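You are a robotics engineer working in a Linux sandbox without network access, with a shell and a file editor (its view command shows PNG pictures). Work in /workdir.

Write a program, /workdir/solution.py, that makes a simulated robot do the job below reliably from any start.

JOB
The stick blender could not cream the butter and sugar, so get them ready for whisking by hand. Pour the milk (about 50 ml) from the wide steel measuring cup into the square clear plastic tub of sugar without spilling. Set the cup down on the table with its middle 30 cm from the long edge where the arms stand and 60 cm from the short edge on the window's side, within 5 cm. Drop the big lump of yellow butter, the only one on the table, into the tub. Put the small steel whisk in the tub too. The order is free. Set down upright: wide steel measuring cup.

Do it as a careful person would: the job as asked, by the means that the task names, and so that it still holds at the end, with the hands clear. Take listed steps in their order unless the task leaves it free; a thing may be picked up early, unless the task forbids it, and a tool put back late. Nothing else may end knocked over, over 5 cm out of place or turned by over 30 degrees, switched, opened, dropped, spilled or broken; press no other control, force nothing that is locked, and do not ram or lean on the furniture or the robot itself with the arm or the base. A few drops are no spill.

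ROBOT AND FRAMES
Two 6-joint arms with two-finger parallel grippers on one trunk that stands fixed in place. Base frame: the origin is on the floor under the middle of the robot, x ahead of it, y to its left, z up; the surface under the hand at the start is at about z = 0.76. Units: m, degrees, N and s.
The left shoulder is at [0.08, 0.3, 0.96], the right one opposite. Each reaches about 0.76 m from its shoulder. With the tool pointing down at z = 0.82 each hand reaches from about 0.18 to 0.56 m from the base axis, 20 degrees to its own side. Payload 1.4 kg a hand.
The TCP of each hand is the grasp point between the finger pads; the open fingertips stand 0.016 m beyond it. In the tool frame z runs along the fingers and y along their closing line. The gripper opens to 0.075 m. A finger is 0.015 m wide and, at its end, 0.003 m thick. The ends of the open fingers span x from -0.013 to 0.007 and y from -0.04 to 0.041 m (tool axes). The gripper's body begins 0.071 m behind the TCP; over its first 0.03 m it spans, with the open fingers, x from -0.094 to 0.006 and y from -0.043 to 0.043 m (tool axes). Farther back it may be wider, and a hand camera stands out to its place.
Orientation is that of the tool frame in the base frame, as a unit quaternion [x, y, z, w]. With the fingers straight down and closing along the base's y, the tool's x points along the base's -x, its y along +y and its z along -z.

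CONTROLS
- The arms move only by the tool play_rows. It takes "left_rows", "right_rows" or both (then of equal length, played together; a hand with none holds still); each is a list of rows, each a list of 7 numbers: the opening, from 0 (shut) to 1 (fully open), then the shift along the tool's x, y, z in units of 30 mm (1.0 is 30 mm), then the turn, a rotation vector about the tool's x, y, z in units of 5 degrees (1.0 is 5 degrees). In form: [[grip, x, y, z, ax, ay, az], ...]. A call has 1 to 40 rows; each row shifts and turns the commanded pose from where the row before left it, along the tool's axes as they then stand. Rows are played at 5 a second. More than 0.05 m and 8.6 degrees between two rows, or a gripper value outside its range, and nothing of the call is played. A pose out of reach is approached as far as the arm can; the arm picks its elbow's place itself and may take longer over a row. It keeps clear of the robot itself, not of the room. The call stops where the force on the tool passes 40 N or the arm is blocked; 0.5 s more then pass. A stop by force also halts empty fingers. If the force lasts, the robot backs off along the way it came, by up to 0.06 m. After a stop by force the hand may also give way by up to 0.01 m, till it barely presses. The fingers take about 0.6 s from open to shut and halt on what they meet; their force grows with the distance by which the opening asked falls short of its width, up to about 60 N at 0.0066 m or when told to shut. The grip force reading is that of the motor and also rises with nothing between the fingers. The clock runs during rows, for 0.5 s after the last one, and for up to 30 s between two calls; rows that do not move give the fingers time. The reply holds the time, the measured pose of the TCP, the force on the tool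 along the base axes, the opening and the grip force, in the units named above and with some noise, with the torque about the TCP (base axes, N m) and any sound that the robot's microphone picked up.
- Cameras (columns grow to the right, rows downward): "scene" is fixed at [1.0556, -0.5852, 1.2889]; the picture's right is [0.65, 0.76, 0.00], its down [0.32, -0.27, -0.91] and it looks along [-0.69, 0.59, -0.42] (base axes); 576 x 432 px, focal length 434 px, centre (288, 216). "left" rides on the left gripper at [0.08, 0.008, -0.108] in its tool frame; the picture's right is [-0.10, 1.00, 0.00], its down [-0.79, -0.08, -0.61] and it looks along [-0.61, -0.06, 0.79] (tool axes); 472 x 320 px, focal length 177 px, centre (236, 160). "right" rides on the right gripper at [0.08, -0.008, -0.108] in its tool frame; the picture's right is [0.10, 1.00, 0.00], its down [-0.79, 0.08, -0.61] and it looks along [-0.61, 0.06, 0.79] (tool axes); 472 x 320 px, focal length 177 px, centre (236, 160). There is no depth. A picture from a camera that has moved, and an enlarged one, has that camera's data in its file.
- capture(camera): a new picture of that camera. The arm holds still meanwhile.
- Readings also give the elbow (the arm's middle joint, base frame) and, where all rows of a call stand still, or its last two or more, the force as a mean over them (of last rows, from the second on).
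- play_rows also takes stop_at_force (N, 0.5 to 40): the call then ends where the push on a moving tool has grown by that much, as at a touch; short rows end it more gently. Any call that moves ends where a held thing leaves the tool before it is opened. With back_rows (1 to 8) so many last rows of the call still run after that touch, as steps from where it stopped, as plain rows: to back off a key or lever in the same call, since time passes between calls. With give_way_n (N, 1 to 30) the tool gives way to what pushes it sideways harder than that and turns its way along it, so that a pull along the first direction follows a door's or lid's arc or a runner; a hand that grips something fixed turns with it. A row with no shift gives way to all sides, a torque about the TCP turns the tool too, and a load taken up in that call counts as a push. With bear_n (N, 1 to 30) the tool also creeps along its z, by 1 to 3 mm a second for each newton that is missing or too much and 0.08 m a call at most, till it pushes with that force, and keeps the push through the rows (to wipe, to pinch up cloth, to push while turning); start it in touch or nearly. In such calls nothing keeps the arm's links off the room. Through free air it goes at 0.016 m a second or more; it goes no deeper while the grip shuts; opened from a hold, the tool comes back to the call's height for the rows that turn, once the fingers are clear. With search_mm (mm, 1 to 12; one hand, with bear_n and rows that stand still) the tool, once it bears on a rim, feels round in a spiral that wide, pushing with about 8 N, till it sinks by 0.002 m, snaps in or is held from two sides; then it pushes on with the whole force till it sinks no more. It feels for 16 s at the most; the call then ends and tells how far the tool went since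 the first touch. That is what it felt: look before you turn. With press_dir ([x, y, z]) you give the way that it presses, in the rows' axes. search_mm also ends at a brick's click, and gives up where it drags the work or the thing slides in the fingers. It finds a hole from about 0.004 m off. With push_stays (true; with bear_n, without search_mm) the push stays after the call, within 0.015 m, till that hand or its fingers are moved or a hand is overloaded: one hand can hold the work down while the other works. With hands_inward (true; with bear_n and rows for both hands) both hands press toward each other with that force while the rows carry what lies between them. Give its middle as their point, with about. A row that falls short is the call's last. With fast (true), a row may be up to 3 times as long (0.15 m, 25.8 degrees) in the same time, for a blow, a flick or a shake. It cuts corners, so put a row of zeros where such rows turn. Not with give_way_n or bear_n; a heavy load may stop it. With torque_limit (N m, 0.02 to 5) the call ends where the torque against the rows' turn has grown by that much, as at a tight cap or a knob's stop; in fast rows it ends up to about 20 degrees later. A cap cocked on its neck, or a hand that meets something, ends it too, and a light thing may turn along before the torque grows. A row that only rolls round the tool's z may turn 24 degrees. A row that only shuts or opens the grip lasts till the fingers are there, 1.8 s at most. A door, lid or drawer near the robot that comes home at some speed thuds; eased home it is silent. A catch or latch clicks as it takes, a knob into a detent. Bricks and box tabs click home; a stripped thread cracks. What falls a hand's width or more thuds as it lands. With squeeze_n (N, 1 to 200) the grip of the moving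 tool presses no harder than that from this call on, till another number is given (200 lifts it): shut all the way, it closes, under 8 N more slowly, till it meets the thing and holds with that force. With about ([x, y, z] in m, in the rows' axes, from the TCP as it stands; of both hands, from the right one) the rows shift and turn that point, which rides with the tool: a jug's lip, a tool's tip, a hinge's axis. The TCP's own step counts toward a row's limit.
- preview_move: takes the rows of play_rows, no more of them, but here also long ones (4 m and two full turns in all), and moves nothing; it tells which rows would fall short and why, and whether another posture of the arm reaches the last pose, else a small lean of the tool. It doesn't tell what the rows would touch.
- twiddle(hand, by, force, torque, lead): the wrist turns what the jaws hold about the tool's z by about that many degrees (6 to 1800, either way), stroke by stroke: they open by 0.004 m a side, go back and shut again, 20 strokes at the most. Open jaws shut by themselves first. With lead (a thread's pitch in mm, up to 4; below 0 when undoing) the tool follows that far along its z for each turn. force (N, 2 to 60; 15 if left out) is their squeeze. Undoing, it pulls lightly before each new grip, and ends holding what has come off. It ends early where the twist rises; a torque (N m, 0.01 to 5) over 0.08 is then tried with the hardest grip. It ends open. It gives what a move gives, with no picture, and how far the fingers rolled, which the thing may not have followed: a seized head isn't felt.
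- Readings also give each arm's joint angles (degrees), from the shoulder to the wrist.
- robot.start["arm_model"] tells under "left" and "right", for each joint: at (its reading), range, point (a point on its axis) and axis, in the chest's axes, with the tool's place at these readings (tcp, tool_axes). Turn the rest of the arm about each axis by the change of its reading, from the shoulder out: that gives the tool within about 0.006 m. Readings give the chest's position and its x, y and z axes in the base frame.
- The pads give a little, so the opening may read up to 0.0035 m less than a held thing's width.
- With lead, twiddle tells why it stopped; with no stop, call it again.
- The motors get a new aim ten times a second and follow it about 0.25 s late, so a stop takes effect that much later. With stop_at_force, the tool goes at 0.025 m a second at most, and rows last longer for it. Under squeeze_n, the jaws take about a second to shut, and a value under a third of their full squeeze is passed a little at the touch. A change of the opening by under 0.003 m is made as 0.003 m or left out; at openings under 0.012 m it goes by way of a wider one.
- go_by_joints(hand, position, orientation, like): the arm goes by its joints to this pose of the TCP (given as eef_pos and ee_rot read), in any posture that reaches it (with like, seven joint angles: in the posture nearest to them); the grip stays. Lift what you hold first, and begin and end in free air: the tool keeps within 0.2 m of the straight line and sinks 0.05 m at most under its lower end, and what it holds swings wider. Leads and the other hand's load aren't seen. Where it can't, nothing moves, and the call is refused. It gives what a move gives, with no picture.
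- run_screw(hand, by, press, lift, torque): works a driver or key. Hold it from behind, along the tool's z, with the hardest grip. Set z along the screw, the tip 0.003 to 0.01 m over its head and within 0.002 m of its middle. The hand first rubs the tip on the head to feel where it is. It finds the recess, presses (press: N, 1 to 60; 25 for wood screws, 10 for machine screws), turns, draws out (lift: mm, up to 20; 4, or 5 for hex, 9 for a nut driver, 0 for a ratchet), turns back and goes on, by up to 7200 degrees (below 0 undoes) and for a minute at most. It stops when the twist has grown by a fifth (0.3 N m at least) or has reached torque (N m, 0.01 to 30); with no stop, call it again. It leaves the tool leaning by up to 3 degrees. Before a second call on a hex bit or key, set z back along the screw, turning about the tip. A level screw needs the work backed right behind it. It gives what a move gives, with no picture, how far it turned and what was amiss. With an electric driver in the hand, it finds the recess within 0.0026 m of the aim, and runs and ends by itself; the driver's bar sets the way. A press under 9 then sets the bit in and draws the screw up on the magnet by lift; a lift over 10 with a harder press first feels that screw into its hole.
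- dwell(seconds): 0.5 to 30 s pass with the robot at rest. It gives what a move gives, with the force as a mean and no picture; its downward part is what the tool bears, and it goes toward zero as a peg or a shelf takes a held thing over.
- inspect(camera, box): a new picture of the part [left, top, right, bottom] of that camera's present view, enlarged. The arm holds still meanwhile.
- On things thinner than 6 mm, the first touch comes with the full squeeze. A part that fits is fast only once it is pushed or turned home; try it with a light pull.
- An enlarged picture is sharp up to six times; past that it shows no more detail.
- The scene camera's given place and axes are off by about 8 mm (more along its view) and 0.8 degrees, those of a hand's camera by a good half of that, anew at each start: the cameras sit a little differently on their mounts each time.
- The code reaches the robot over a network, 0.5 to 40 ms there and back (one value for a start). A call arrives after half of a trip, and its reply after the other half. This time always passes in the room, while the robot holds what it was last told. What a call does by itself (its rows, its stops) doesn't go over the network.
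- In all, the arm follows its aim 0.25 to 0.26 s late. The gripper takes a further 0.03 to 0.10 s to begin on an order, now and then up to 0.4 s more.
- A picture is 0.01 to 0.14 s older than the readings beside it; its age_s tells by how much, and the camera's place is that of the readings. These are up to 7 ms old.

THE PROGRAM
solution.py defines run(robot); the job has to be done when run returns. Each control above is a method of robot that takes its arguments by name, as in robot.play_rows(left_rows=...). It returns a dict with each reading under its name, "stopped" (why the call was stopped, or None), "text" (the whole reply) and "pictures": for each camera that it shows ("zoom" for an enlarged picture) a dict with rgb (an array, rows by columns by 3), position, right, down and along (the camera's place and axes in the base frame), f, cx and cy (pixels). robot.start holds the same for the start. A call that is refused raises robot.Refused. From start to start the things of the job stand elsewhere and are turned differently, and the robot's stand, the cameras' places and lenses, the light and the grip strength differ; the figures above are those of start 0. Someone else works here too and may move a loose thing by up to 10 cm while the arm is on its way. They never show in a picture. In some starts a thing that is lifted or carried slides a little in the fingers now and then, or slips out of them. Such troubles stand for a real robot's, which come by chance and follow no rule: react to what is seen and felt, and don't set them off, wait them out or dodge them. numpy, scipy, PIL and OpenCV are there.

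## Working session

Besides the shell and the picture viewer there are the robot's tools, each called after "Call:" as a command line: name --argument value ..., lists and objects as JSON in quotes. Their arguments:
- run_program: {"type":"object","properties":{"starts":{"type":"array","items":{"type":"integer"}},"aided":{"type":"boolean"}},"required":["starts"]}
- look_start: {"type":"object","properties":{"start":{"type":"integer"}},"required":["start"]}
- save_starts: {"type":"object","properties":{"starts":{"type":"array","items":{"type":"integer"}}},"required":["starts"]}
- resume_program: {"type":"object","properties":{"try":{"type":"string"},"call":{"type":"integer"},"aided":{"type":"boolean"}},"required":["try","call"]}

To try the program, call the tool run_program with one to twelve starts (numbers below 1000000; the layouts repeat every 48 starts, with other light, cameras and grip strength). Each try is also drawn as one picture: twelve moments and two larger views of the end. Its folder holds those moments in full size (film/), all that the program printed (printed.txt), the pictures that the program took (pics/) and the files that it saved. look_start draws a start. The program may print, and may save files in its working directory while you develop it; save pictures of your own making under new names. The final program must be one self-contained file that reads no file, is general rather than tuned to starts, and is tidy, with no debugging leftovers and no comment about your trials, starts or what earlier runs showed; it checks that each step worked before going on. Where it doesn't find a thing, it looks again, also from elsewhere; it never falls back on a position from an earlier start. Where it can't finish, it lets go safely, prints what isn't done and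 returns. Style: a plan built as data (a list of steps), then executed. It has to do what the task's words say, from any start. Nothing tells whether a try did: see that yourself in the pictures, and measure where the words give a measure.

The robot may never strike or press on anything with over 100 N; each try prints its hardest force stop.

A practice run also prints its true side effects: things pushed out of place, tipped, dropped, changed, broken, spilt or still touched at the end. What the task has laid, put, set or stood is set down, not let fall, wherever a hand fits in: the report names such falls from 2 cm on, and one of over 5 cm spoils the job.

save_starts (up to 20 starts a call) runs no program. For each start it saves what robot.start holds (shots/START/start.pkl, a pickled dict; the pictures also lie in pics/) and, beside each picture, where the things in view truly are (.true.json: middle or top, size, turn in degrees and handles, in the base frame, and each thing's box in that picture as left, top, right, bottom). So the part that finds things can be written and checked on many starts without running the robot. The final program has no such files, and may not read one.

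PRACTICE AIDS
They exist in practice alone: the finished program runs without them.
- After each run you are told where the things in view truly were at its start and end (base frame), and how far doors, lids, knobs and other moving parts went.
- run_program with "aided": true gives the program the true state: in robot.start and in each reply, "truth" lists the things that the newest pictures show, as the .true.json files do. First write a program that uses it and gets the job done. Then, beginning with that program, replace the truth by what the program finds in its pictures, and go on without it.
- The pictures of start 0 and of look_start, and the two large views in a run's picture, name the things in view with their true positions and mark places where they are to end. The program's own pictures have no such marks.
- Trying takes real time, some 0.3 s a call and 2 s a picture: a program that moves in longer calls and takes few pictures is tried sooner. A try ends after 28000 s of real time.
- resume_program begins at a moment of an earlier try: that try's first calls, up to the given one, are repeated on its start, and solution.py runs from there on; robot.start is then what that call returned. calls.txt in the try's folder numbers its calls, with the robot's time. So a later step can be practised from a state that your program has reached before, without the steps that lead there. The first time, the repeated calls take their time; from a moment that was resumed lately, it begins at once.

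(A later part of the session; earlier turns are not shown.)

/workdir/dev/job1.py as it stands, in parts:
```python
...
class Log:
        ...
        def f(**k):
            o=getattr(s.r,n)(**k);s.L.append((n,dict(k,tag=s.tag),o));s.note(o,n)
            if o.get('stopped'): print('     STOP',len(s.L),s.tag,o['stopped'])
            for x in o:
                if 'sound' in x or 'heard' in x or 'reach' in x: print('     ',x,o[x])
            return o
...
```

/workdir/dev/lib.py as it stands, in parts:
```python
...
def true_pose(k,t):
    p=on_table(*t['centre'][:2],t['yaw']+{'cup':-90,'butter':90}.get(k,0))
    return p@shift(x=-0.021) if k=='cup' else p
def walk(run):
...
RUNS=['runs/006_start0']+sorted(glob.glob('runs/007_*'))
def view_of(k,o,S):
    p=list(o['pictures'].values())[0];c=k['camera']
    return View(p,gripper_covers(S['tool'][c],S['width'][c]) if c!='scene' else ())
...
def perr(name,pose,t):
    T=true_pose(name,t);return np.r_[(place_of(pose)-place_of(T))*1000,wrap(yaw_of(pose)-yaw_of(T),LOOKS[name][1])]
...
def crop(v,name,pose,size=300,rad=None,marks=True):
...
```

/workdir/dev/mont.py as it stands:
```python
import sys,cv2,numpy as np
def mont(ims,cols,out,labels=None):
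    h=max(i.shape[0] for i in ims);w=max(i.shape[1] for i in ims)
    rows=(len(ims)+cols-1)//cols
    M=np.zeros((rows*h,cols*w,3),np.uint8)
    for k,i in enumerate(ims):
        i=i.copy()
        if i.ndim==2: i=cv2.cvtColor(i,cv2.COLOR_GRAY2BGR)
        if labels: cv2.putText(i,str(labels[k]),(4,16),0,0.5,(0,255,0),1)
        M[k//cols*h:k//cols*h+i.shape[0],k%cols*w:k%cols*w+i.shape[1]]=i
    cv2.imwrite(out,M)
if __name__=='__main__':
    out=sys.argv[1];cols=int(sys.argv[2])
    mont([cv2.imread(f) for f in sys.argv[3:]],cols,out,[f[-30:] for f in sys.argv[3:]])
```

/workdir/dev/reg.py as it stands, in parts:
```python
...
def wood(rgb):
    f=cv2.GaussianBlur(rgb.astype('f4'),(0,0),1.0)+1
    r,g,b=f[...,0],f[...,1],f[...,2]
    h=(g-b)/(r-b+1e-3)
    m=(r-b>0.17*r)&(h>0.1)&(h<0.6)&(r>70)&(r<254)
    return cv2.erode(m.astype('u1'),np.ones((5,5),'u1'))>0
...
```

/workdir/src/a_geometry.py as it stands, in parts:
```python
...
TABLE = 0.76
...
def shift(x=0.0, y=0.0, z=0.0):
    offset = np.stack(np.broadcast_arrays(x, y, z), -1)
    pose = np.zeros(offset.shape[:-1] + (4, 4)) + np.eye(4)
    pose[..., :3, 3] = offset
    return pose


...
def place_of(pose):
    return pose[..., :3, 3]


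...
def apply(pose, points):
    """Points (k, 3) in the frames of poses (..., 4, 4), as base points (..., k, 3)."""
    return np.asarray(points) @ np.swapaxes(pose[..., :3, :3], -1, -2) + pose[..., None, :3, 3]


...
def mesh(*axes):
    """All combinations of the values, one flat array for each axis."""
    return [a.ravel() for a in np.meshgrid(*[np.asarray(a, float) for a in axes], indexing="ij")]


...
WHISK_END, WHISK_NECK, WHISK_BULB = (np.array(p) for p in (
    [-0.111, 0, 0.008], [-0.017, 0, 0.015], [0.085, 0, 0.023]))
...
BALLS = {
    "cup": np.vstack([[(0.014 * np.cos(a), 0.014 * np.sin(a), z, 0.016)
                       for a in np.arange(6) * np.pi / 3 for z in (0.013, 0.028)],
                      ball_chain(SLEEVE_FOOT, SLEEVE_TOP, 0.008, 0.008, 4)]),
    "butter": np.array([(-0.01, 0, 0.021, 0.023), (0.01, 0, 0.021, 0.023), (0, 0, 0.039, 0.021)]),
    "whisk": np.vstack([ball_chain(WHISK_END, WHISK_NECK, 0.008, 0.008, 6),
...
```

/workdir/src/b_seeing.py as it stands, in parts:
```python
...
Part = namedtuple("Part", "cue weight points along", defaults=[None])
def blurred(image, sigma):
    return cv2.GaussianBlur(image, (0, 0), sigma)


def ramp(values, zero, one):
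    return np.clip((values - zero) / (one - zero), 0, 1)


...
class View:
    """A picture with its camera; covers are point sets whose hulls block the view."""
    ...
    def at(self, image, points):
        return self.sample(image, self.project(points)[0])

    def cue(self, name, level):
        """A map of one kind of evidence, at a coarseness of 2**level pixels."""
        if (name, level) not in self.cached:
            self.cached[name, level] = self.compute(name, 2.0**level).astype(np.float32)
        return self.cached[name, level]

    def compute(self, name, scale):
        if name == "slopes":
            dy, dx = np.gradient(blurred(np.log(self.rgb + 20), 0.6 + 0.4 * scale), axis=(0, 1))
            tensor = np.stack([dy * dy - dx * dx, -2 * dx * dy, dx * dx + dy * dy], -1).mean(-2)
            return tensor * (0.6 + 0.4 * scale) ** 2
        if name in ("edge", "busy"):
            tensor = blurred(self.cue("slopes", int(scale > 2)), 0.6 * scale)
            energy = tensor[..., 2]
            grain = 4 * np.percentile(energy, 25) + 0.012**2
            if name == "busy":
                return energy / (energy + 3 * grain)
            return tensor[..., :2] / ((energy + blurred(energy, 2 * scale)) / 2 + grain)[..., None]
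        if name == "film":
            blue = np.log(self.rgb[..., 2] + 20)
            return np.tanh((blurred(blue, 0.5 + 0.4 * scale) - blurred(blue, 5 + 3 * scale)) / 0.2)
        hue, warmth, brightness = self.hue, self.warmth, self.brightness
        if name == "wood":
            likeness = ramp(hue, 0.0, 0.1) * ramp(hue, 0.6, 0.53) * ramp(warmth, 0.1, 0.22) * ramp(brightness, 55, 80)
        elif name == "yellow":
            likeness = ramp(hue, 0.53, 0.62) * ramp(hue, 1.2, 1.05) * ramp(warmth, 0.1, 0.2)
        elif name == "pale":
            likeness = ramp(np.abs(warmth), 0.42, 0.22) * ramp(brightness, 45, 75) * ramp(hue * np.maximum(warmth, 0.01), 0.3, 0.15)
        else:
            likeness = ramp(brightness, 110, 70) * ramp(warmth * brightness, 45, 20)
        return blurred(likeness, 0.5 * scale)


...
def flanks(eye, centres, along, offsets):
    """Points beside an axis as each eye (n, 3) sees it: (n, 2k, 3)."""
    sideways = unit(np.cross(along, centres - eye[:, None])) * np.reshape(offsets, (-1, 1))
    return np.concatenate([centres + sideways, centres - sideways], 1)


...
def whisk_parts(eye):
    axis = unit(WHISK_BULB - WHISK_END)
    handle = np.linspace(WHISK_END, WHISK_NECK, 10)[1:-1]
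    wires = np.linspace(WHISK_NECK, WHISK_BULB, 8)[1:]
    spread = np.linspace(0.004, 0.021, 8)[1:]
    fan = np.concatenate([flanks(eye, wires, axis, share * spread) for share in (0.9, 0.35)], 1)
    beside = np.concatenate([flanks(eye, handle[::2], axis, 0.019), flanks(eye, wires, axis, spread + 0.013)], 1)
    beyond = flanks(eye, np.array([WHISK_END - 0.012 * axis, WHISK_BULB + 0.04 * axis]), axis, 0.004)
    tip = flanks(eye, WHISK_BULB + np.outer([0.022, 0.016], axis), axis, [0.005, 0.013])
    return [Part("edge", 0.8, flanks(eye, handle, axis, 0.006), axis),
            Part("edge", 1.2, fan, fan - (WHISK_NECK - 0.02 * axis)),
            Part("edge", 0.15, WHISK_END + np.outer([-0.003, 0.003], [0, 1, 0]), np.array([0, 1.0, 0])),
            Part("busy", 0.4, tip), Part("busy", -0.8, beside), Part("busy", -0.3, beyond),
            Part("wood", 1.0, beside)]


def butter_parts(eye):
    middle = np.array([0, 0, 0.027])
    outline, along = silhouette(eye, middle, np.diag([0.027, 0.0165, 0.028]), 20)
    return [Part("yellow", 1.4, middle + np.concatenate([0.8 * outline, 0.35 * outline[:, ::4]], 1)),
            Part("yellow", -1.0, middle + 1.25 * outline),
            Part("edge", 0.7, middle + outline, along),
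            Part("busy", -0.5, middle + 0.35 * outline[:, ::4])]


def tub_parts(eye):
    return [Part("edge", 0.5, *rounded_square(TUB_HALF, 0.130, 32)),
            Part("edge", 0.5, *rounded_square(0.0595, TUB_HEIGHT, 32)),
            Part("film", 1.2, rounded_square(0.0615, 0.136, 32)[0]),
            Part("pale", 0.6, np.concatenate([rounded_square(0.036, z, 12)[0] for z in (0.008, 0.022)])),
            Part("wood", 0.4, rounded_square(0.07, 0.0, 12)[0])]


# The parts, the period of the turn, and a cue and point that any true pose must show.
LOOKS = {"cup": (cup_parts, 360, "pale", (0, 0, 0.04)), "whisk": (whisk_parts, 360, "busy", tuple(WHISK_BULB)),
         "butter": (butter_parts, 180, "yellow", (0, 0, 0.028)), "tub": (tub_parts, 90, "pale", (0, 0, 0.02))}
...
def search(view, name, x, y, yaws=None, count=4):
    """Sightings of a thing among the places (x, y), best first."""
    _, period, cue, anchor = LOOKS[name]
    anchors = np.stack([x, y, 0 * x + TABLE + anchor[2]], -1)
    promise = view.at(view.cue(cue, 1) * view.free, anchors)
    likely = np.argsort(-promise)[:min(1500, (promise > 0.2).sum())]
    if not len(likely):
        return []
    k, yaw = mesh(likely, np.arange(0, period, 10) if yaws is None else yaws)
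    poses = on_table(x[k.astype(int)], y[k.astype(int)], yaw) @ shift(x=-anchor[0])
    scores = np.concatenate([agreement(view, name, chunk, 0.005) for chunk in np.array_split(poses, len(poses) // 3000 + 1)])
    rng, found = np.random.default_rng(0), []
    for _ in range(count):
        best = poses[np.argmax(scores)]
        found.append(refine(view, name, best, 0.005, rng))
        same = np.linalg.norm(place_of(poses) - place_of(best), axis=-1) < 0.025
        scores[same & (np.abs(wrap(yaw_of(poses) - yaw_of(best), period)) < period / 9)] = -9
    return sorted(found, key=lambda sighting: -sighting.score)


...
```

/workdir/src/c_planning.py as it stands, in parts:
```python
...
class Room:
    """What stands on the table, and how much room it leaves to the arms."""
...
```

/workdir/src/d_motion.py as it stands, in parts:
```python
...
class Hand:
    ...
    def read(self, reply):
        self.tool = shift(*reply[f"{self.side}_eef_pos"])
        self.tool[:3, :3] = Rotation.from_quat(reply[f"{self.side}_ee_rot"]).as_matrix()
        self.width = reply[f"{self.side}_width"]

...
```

```bash
cd /workdir; python - <<'E'
s=open('src/b_seeing.py').read()
a=s.index('    def compute');b=s.index('        if name == "film"')
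s=s[:a]+'''    def compute(self, name, scale):
        if name in ("slopes", "thin slopes"):
            image = np.log(self.rgb + 20)
            if name == "thin slopes":
                reach = min(50, int(0.02 * self.focal / max(self.eye[2] - TABLE, 0.15)))
                image -= np.log(cv2.medianBlur(self.rgb.astype(np.uint8), 2 * reach + 1) + 20.0)
            dy, dx = np.gradient(blurred(image, 0.6 + 0.4 * scale), axis=(0, 1))
            tensor = np.stack([dy * dy - dx * dx, -2 * dx * dy, dx * dx + dy * dy], -1).mean(-2)
            return tensor * (0.6 + 0.4 * scale) ** 2
        if name in ("edge", "busy", "thread"):
            tensor = blurred(self.cue("thin slopes" if name == "thread" else "slopes", int(scale > 2)), 0.6 * scale)
            energy = tensor[..., 2]
            grain = 4 * np.percentile(energy, 25) + 0.012**2
            if name == "busy":
                return energy / (energy + 3 * grain)
            return tensor[..., :2] / ((energy + blurred(energy, 2 * scale)) / 2 + grain)[..., None]
'''+s[b:]
s=s.replace('''Part("edge", 0.8, flanks(eye, handle''','''Part("thread", 0.8, flanks(eye, handle''').replace('Part("edge", 1.2, fan','Part("thread", 1.2, fan')
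open('src/b_seeing.py','w').write(s)
E
cat > dev/t16.py <<'E'
from lib import *
name=sys.argv[1]
x,y=mesh(np.arange(0.2,0.8,0.007),np.arange(-0.6,0.5,0.007))
ims=[];lab=[];rng=np.random.default_rng(0);out=[]
for run in RUNS:
    for i,n,k,o,S in walk(run):
        if n=='capture' and k['tag'] in('survey','park'):
            v=view_of(k,o,S);F=search(v,name,x,y,count=6);T=true_pose(name,S['T'][name])
            good=[f for f in F if np.hypot(*perr(name,f.pose,S['T'][name])[:2])<60];bad=[f for f in F if not any(f is g for g in good)]
            vis=v.at(v.free,apply(T,BALLS[name][:,:3] if name in BALLS else [(0,0,.02),(0,0,.14)])).mean()
            out.append(f"{run[-1]}.{i} v{vis:.1f} {good[0].score if good else 0:.1f}/{bad[0].score if bad else 0:.1f}"+('!' if good and abs(perr(name,good[0].pose,S['T'][name])[3])>30 else ''))
            if bad and bad[0].score>float(sys.argv[2]): ims.append(crop(v,name,bad[0].pose,marks=2));lab.append(out[-1])
    print(' | '.join(out));out=[]
if ims: mont(ims[:18],6,'v/a.png',lab)
E
python dev/t16.py whisk 2.3
```

```text
0.2 v1.0 2.8/2.4 | 0.4 v1.0 3.0/2.6 | 0.8 v1.0 2.5/2.4! | 0.10 v1.0 2.1/2.3! | 0.12 v0.9 2.8/2.3 | 0.14 v1.0 0.0/2.4
1.2 v0.3 0.0/2.7 | 1.4 v0.0 0.0/2.7 | 1.8 v0.0 0.0/2.3 | 1.10 v0.8 3.2/2.2 | 1.12 v0.0 0.0/2.4 | 1.14 v0.9 2.7/2.3
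2.2 v1.0 2.6/2.3 | 2.4 v1.0 2.7/2.1 | 2.8 v1.0 2.8/2.4 | 2.10 v1.0 2.5/2.3 | 2.12 v1.0 0.0/2.2 | 2.14 v1.0 2.8/2.6
3.2 v1.0 0.0/2.6 | 3.4 v1.0 2.4/2.6 | 3.8 v0.5 0.0/2.8 | 3.10 v0.6 0.0/2.7 | 3.12 v1.0 0.0/2.7 | 3.14 v1.0 2.9/2.8
4.2 v0.8 2.8/2.4 | 4.4 v0.5 2.1/2.2 | 4.8 v0.2 0.0/2.5 | 4.10 v1.0 2.9/2.1 | 4.12 v0.2 0.0/2.4 | 4.14 v1.0 2.9/2.4
5.2 v1.0 0.0/2.4 | 5.4 v1.0 2.1/2.3 | 5.8 v1.0 0.0/2.4 | 5.10 v0.4 0.0/2.3 | 5.12 v0.9 2.6/2.2 | 5.14 v1.0 2.8/2.6
6.2 v1.0 2.9/2.5 | 6.4 v1.0 3.0/2.8 | 6.8 v0.6 0.0/2.5 | 6.10 v0.3 0.0/2.3 | 6.12 v0.7 0.0/2.2 | 6.14 v1.0 0.0/2.3
7.2 v0.8 2.2/2.4 | 7.4 v0.6 2.1/2.7 | 7.8 v0.2 0.0/2.4 | 7.10 v0.8 2.7/2.2! | 7.12 v0.3 0.0/2.3 | 7.14 v1.0 2.9/2.1
8.2 v0.6 0.0/2.7 | 8.4 v0.4 0.0/2.8 | 8.8 v0.0 0.0/2.5 | 8.10 v1.0 2.2/2.3! | 8.12 v0.0 0.0/2.5 | 8.14 v1.0 2.8/2.3
```

View /workdir/v/a.png

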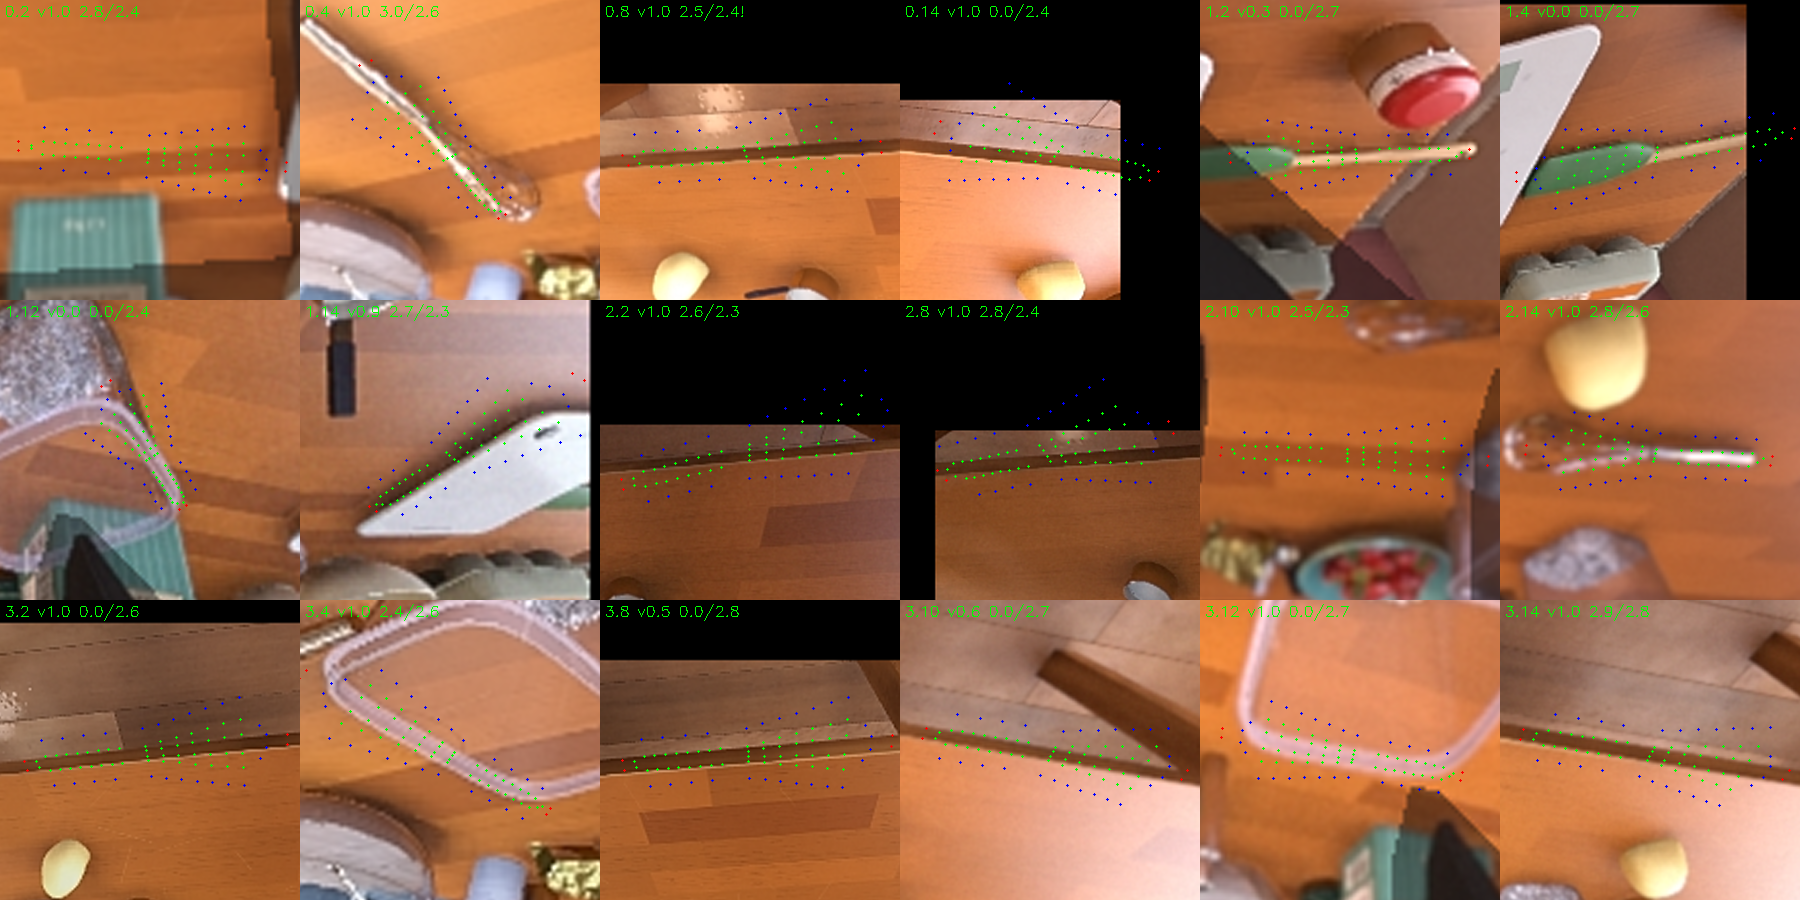

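```bash
cd /workdir; cat > dev/t17.py <<'E'
from lib import *
ims=[];lab=[]
for run in RUNS:
    for i,n,k,o,S in walk(run):
        if n=='capture' and i in (14,) or (n=='capture' and k['tag']=='near whisk' and run[-1] in '0347'):
            v=view_of(k,o,S);reach=min(50,int(0.02*v.focal/max(v.eye[2]-TABLE,0.15)))
            r=np.log(blurred(v.rgb,.7)+20)-np.log(cv2.medianBlur(v.rgb.astype('u1'),2*reach+1)+20.)
            a=np.clip(128+400*(r[...,2]-r[...,0]),0,255).astype('u1');b=np.clip(128+250*r[...,2],0,255).astype('u1')
            ims+=[v.rgb[:190,90:380,::-1].astype('u1'),a[:190,90:380],b[:190,90:380]]
mont(ims,6,'v/a.png')
E
python dev/t17.py
```

```text
(no output)
```

View /workdir/v/a.png

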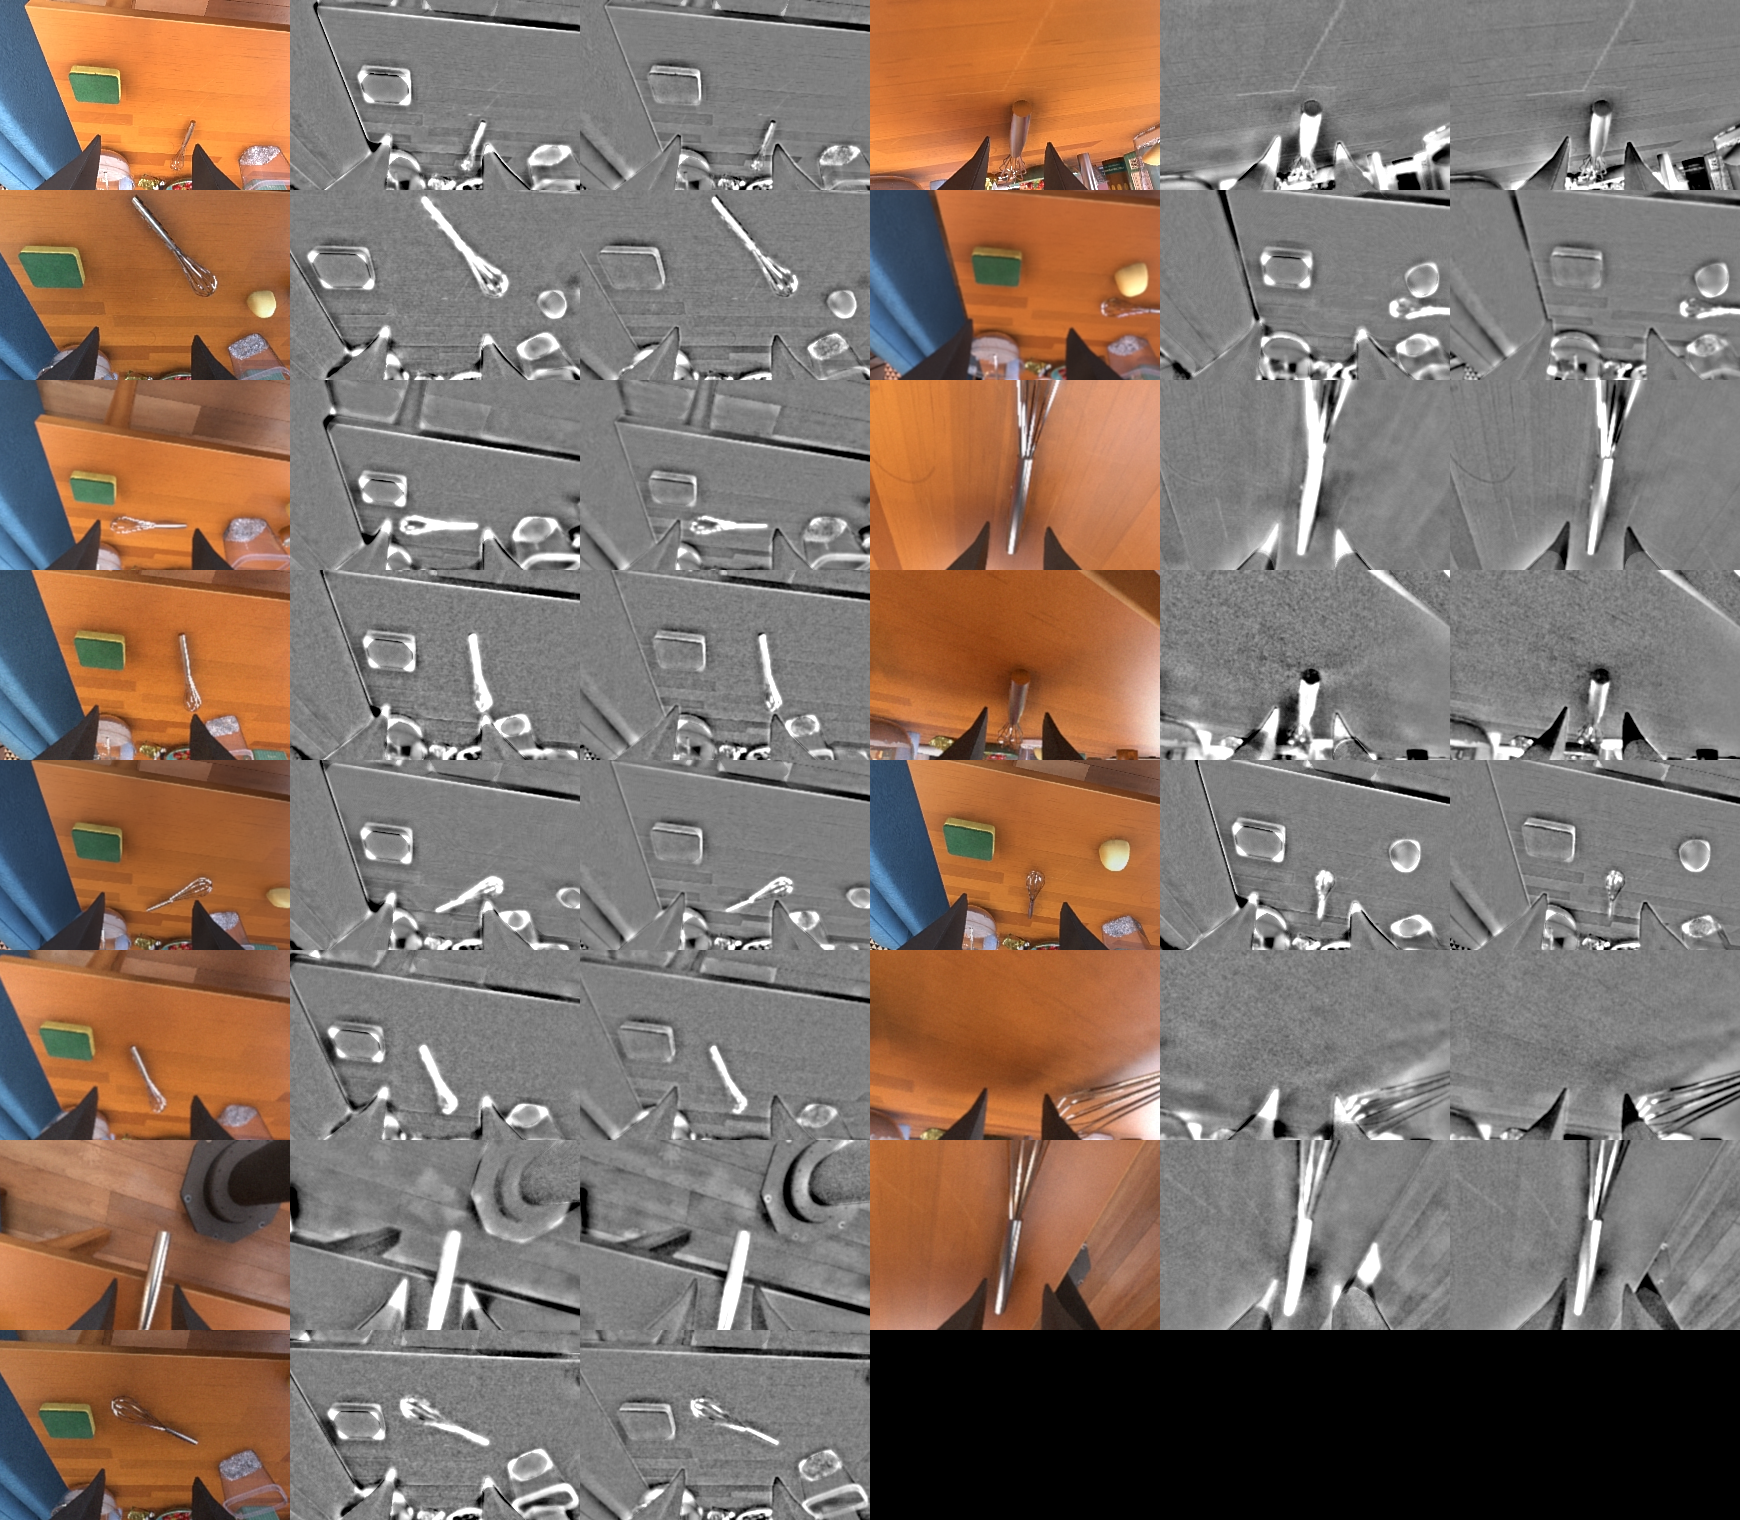

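```bash
cd /workdir; python - <<'E'
s=open('src/b_seeing.py').read()
a=s.index('    def compute');b=s.index('        hue, warmth, brightness =')
s=s[:a]+'''    def compute(self, name, scale):
        if name == "slopes":
            dy, dx = np.gradient(blurred(np.log(self.rgb + 20), 0.6 + 0.4 * scale), axis=(0, 1))
            tensor = np.stack([dy * dy - dx * dx, -2 * dx * dy, dx * dx + dy * dy], -1).mean(-2)
            return tensor * (0.6 + 0.4 * scale) ** 2
        if name in ("edge", "busy"):
            tensor = blurred(self.cue("slopes", int(scale > 2)), 0.6 * scale)
            energy = tensor[..., 2]
            grain = 4 * np.percentile(energy, 25) + 0.012**2
            if name == "busy":
                return energy / (energy + 3 * grain)
            return tensor[..., :2] / ((energy + blurred(energy, 2 * scale)) / 2 + grain)[..., None]
        if name == "sheen":
            blue = blurred(self.rgb[..., 2], 0.6)
            reach = min(60, int(0.032 * self.focal / max(self.eye[2] - TABLE, 0.15)))
            ground = cv2.medianBlur(blue.astype(np.uint8), 2 * reach + 1)
            return blurred(ramp(np.log((blue + 20) / (ground + 20.0)), 0.04, 0.3), 0.5 * scale)
'''+s[b:]
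s=s.replace('Part("film", 1.2','Part("sheen", 1.2')
a=s.index('    return [Part("thread"');b=s.index('def butter_parts')
s=s[:a]+'''    return [Part("edge", 0.5, flanks(eye, handle, axis, 0.006), axis),
            Part("edge", 0.7, fan, fan - (WHISK_NECK - 0.02 * axis)),
            Part("sheen", 0.9, handle), Part("sheen", 0.9, fan), Part("sheen", 0.3, tip),
            Part("sheen", -0.5, flanks(eye, handle, axis, 0.012)), Part("sheen", -0.8, beside), Part("sheen", -0.4, beyond),
            Part("busy", -0.3, beside), Part("wood", 0.6, beside)]


'''+s[b:]
s=s.replace('(whisk_parts, 360, "busy", tuple(WHISK_BULB))','(whisk_parts, 360, "sheen", (-0.03, 0, 0.014))')
s=s.replace("likely = np.argsort(-promise)[:min(1500, (promise > 0.2).sum())]","likely = np.flatnonzero(promise > 0.3)")
open('src/b_seeing.py','w').write(s)
E
time python dev/t16.py whisk 1.9;  python dev/t16.py tub 9
```

```text
0.2 v1.0 2.9/2.7 | 0.4 v1.0 3.2/0.0 | 0.8 v1.0 3.0/2.8 | 0.10 v1.0 2.8/2.1 | 0.12 v0.9 3.4/2.4 | 0.14 v1.0 2.4/2.3
1.2 v0.3 0.0/2.6 | 1.4 v0.0 0.0/2.6 | 1.8 v0.0 0.0/2.2 | 1.10 v0.8 3.6/2.7 | 1.12 v0.0 0.0/3.0 | 1.14 v0.9 3.0/2.6
2.2 v1.0 2.8/2.3 | 2.4 v1.0 2.6/2.2 | 2.8 v1.0 3.1/2.6 | 2.10 v1.0 2.7/2.3 | 2.12 v1.0 2.8/2.3 | 2.14 v1.0 3.2/3.0
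3.2 v1.0 2.7/2.8 | 3.4 v1.0 0.0/2.8 | 3.8 v0.5 0.0/2.5 | 3.10 v0.6 3.1/2.7 | 3.12 v1.0 0.0/2.8 | 3.14 v1.0 3.3/2.7
4.2 v0.8 3.4/0.0 | 4.4 v0.5 0.0/2.7 | 4.8 v0.2 0.0/2.5 | 4.10 v1.0 3.3/2.4 | 4.12 v0.2 0.0/2.7 | 4.14 v1.0 3.4/0.0
5.2 v1.0 0.0/2.9 | 5.4 v1.0 0.0/2.7 | 5.8 v1.0 2.2/2.4 | 5.10 v0.4 0.0/2.7 | 5.12 v0.9 3.0/2.5 | 5.14 v1.0 3.2/0.0
6.2 v1.0 2.8/3.2 | 6.4 v1.0 2.9/2.5 | 6.8 v0.6 0.0/2.4 | 6.10 v0.3 0.0/2.1 | 6.12 v0.7 2.2/2.7 | 6.14 v1.0 2.4/2.1
7.2 v0.8 2.6/2.8 | 7.4 v0.6 0.0/2.5 | 7.8 v0.2 0.0/2.3 | 7.10 v0.8 3.0/0.0! | 7.12 v0.3 0.0/2.9 | 7.14 v1.0 3.4/0.0
8.2 v0.6 0.0/2.6 | 8.4 v0.4 0.0/2.8 | 8.8 v0.0 0.0/2.4 | 8.10 v1.0 2.4/2.6 | 8.12 v0.0 0.0/2.8 | 8.14 v1.0 3.0/2.7
0.2 v0.0 0.0/1.9 | 0.4 v1.0 3.0/0.0 | 0.8 v1.0 2.7/0.0 | 0.10 v0.0 0.0/2.2 | 0.12 v1.0 2.9/0.0 | 0.14 v1.0 0.0/2.2
1.2 v0.0 1.8/2.0 | 1.4 v1.0 3.1/2.4 | 1.8 v1.0 2.8/0.0 | 1.10 v0.0 0.0/1.8 | 1.12 v1.0 2.7/2.0 | 1.14 v1.0 0.0/2.2
2.2 v0.0 0.0/2.0 | 2.4 v0.5 2.7/0.0 | 2.8 v1.0 2.5/0.0 | 2.10 v0.0 0.0/2.3 | 2.12 v1.0 2.7/0.0 | 2.14 v1.0 0.0/2.4
3.2 v1.0 3.0/0.0 | 3.4 v1.0 2.9/0.0 | 3.8 v1.0 2.5/0.0 | 3.10 v0.5 2.6/0.0 | 3.12 v1.0 2.9/0.0 | 3.14 v1.0 2.8/0.0
4.2 v0.5 1.9/1.9 | 4.4 v1.0 2.9/0.0 | 4.8 v1.0 2.4/1.8 | 4.10 v1.0 2.9/0.0 | 4.12 v1.0 2.8/0.0 | 4.14 v0.5 0.0/2.4
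5.2 v0.0 0.0/1.9 | 5.4 v1.0 2.9/0.0 | 5.8 v1.0 2.3/2.0 | 5.10 v1.0 2.8/2.3 | 5.12 v1.0 2.9/0.0 | 5.14 v0.5 0.0/2.4
6.2 v0.0 0.0/1.9 | 6.4 v1.0 3.0/0.0 | 6.8 v1.0 2.6/0.0 | 6.10 v0.0 0.0/2.2 | 6.12 v1.0 2.8/0.0 | 6.14 v1.0 2.2/2.0
7.2 v0.5 2.5/0.0 | 7.4 v1.0 3.1/0.0 | 7.8 v1.0 2.7/0.0 | 7.10 v1.0 0.0/2.0 | 7.12 v1.0 2.8/0.0 | 7.14 v1.0 2.0/2.0
8.2 v1.0 3.0/0.0 | 8.4 v1.0 3.1/2.3 | 8.8 v1.0 2.7/0.0 | 8.10 v1.0 2.8/0.0 | 8.12 v1.0 2.9/0.0 | 8.14 v1.0 2.8/0.0
real	0m29.145s
user	0m29.163s
sys	0m0.176s
```

View /workdir/v/a.png

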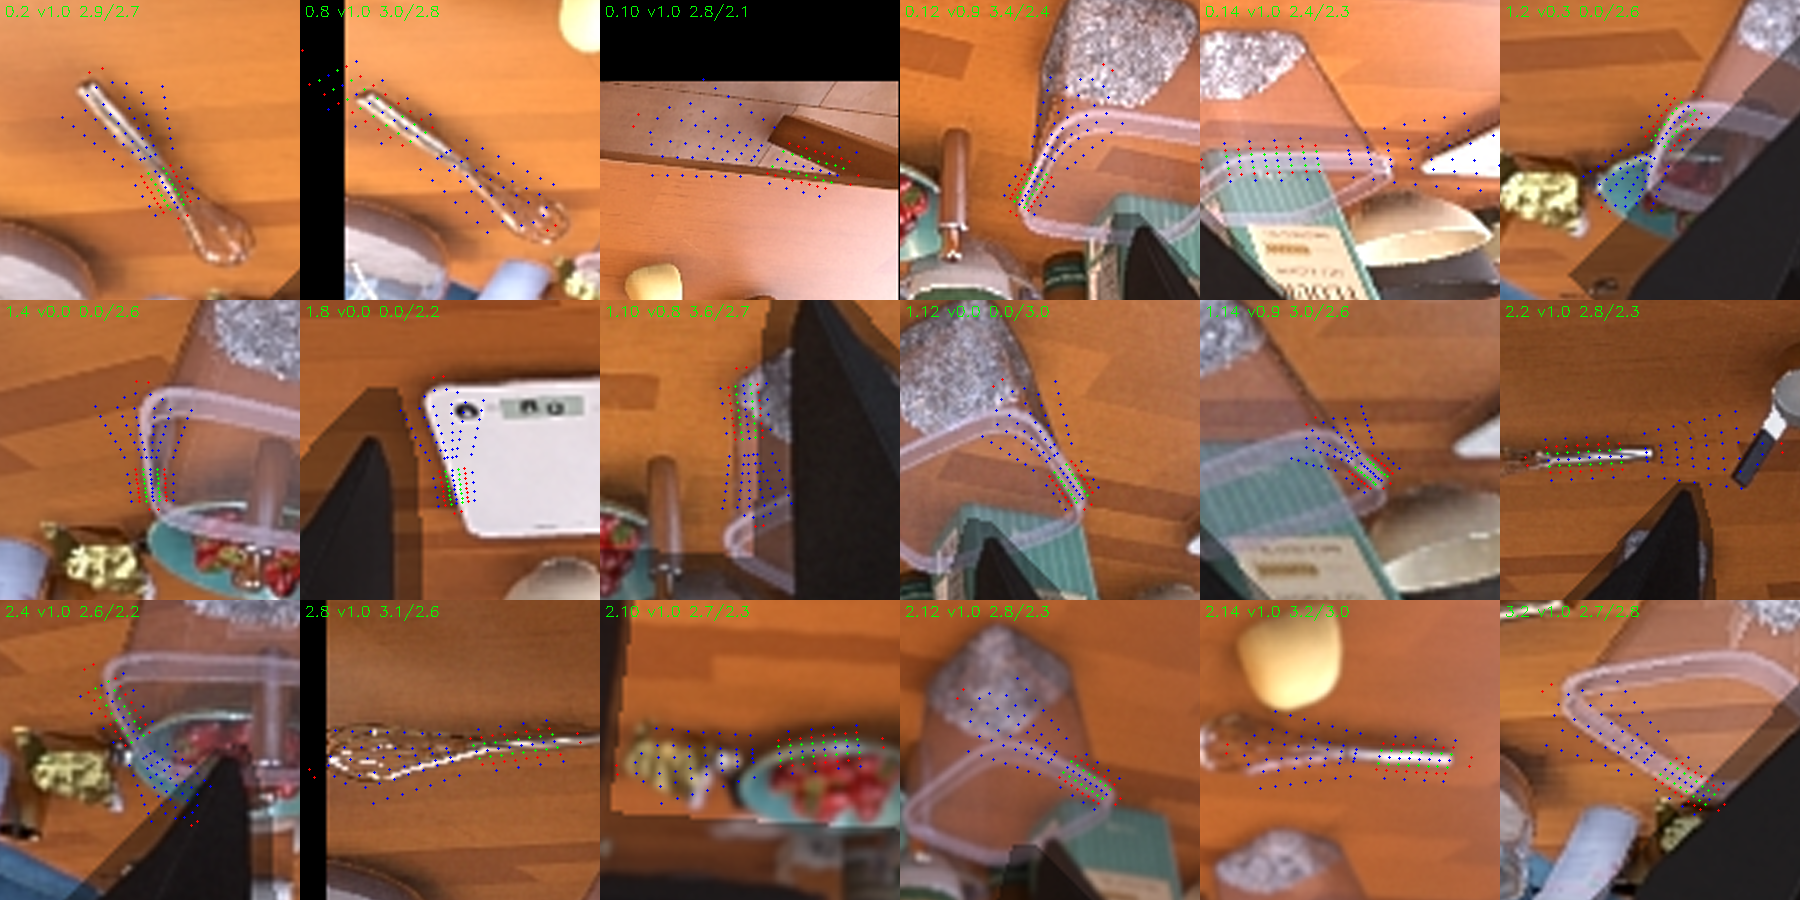

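```bash
cd /workdir; cat >> src/b_seeing.py <<'E'


def table_edge(view, inside, outward, span):
    """The point where the table ends, going outward from a point on it; None if no edge shows."""
    offsets, slants = np.arange(0, span, 0.002), np.radians(np.arange(-8, 8.1, 0.5))
    lengths = np.linspace(-0.25, 0.25, 50)
    outward = np.array([*outward, 0.0])
    lines = lengths[:, None] * (np.cross([0, 0, 1], outward) + slants[:, None, None] * outward)
    points = np.array([*inside, TABLE]) + offsets[:, None, None, None] * outward + lines
    colour = blurred(np.log(view.rgb + 20), 0.7)
    sides = [points + sign * 0.004 * outward for sign in (1, -1)]
    step = np.linalg.norm(view.at(colour, sides[0]) - view.at(colour, sides[1]), axis=-1)
    seen = np.minimum(view.at(view.free, sides[0]), view.at(view.free, sides[1])) > 0.99
    ranked, count = np.sort(np.where(seen, step, 9), -1), seen.sum(-1)
    strength = np.take_along_axis(ranked, count[..., None] // 4, -1)[..., 0] * (count >= 25)
    profile = strength.max(-1)
    strong = np.flatnonzero(profile > max(0.13, 0.45 * profile.max()))
    if not len(strong):
        return None
    return np.array(inside) + offsets[strong[0] + np.argmax(profile[strong[0]:strong[0] + 5])] * outward[:2]


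class Clutter:
    """Whatever else stands on the table: the space through which no picture shows bare wood."""
    CELL, CORNER, SHAPE = 0.01, np.array([0.2, -0.75, TABLE]), (75, 160, 45)

    def __init__(self, views, room):
        cells = self.CORNER + self.CELL * np.moveaxis(np.indices(self.SHAPE), 0, -1)
        open_air = cells[..., 2] > TABLE + 0.27
        for view in views:
            bare = (view.cue("wood", 0) > 0.7) & (view.cue("sheen", 0) < 0.5) & (view.free > 0)
            reach = int(0.02 * view.focal)
            bare = cv2.erode(bare.astype(np.float32), np.ones((2 * reach + 1,) * 2))
            open_air |= view.at(bare, cells) > 0.5
        self.height = np.argmax(open_air, -1) * self.CELL
        ground = cells[:, :, 2]
        self.height[(ground[..., 0] < room.edge + 0.02) | (room.distance(ground) < 0.04)] = 0
        if "tub" in room.things:
            self.height[np.linalg.norm(ground - place_of(room.things["tub"]), axis=-1) < 0.1] = 0
        self.height = ndimage.grey_opening(self.height, 2)
        solid = (cells[..., 2] - TABLE < self.height[..., None]) & (self.height[..., None] > 0.015)
        self.field = ndimage.distance_transform_edt(~solid).astype(np.float32) * self.CELL if solid.any() else None

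    def distance(self, points):
        if self.field is None:
            return np.inf
        index = np.clip(np.round((points - self.CORNER) / self.CELL).astype(int), 0, np.array(self.SHAPE) - 1)
        return self.field[index[..., 0], index[..., 1], index[..., 2]]
E
cat > dev/t18.py <<'E'
from lib import *
ims=[];lab=[]
for run in RUNS:
    V=[];out=[]
    for i,n,k,o,S in walk(run):
        if i==0: V.append(View(o['pictures']['scene']))
        if n=='capture' and k['tag'] in('survey','park','edge'):
            v=view_of(k,o,S);V.append(v)
            if i in(2,8,10,14):
                e=table_edge(v,(0.45,v.eye[1]),(-1,0),0.3);out.append(f'n{i}:'+('-' if e is None else f"{(e[0]-S['corner'][0])*1000:.0f}"))
            if i in(2,4,6,8):
                e=table_edge(v,(0.45,0.45),(0,1),0.55);out.append(f'w{i}:'+('-' if e is None else f"{(e[1]-S['corner'][1])*1000:.0f}"))
        if i==15: break
    print(run[-1],S['corner']*100,*out)
    room=Room();room.edge=S['corner'][0];room.things={k:true_pose(k,t) for k,t in S['T'].items()}
    c=Clutter(V,room);im=cv2.resize(cv2.applyColorMap((c.height*900).astype('u1'),cv2.COLORMAP_JET),None,fx=4,fy=4,interpolation=0)
    for k,p in list(room.things.items())+[('goal',shift(*(S['corner']+[.3,-.6])))]:
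        u=((p[:2,3]-c.CORNER[:2])*400+2).astype(int)[::-1].tolist();cv2.putText(im,k[0],(u[0]-4,u[1]+4),0,0.5,(255,255,255))
    ims.append(im)
mont(ims,3,'v/a.png')
E
time python dev/t18.py
```

```text
0 [28. 75.] n2:14 w2:- w4:- w6:36 n8:16 w8:34 n10:2 n14:-2
1 [23. 70.] n2:16 w2:-12 w4:- w6:16 n8:- w8:8 n10:22 n14:-
2 [28. 80.] n2:-8 w2:- w4:- w6:-2 n8:-10 w8:-10 n10:-18 n14:-16
3 [33. 75.] n2:-2 w2:- w4:- w6:2 n8:-2 w8:-6 n10:12 n14:10
4 [28. 75.] n2:4 w2:- w4:- w6:6 n8:-2 w8:4 n10:-6 n14:-10
5 [28. 75.] n2:0 w2:- w4:- w6:4 n8:2 w8:4 n10:-2 n14:0
6 [28. 75.] n2:6 w2:-22 w4:- w6:36 n8:10 w8:32 n10:-12 n14:-4
7 [28. 70.] n2:-2 w2:-6 w4:- w6:12 n8:0 w8:4 n10:8 n14:14
8 [28. 70.] n2:-6 w2:-36 w4:- w6:8 n8:4 w8:-6 n10:18 n14:6
real	0m9.374s
user	0m8.916s
sys	0m1.286s
```

View /workdir/v/a.png

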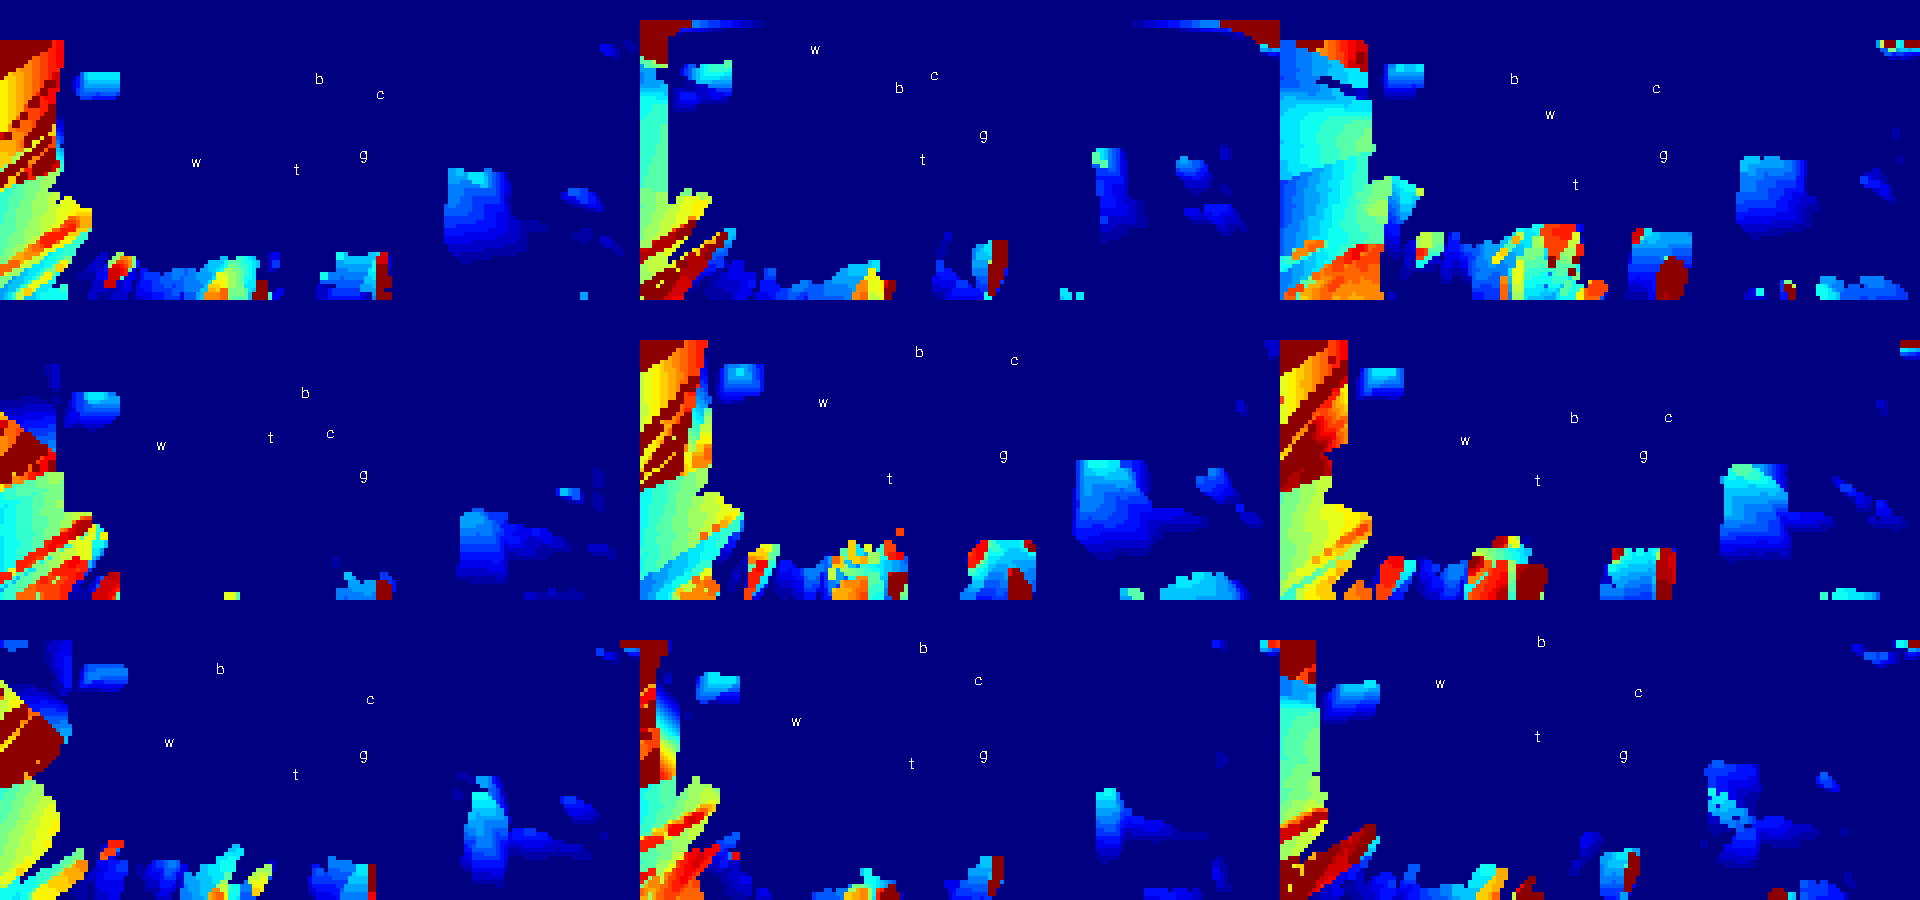

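```bash
cd /workdir; python - <<'E'
s=open('src/b_seeing.py').read()
s=s.replace('''        open_air = cells[..., 2] > TABLE + 0.27
        for view in views:
            bare = (view.cue("wood", 0) > 0.7) & (view.cue("sheen", 0) < 0.5) & (view.free > 0)
            reach = int(0.02 * view.focal)
            bare = cv2.erode(bare.astype(np.float32), np.ones((2 * reach + 1,) * 2))
            open_air |= view.at(bare, cells) > 0.5
        self.height = np.argmax(open_air, -1) * self.CELL
''','''        votes = 9.0 * (cells[..., 2] > TABLE + 0.27)
        for view in views:
            bare = (view.cue("wood", 0) > 0.7) & (view.warmth > 0.3) & (view.cue("sheen", 0) < 0.4)
            reach = int(0.015 * view.focal)
            bare = cv2.erode(bare.astype(np.float32), np.ones((2 * reach + 1,) * 2))
            votes += view.at((bare - 0.25) * view.free, cells)
        self.height = np.argmax(votes > 0.1, -1) * self.CELL
''')
open('src/b_seeing.py','w').write(s)
s=open('dev/t18.py').read()
s=s.replace("('goal',shift(*(S['corner']+[.3,-.6])))]","('goal',shift(*(S['corner']+[.3,-.6]))),('F',shift(*(S['corner']+[.5,-.65]))),('S',shift(*(S['corner']+[.488,-.849])))]")
open('dev/t18.py','w').write(s)
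E
python dev/t18.py >/dev/null
```

```text
(no output)
```

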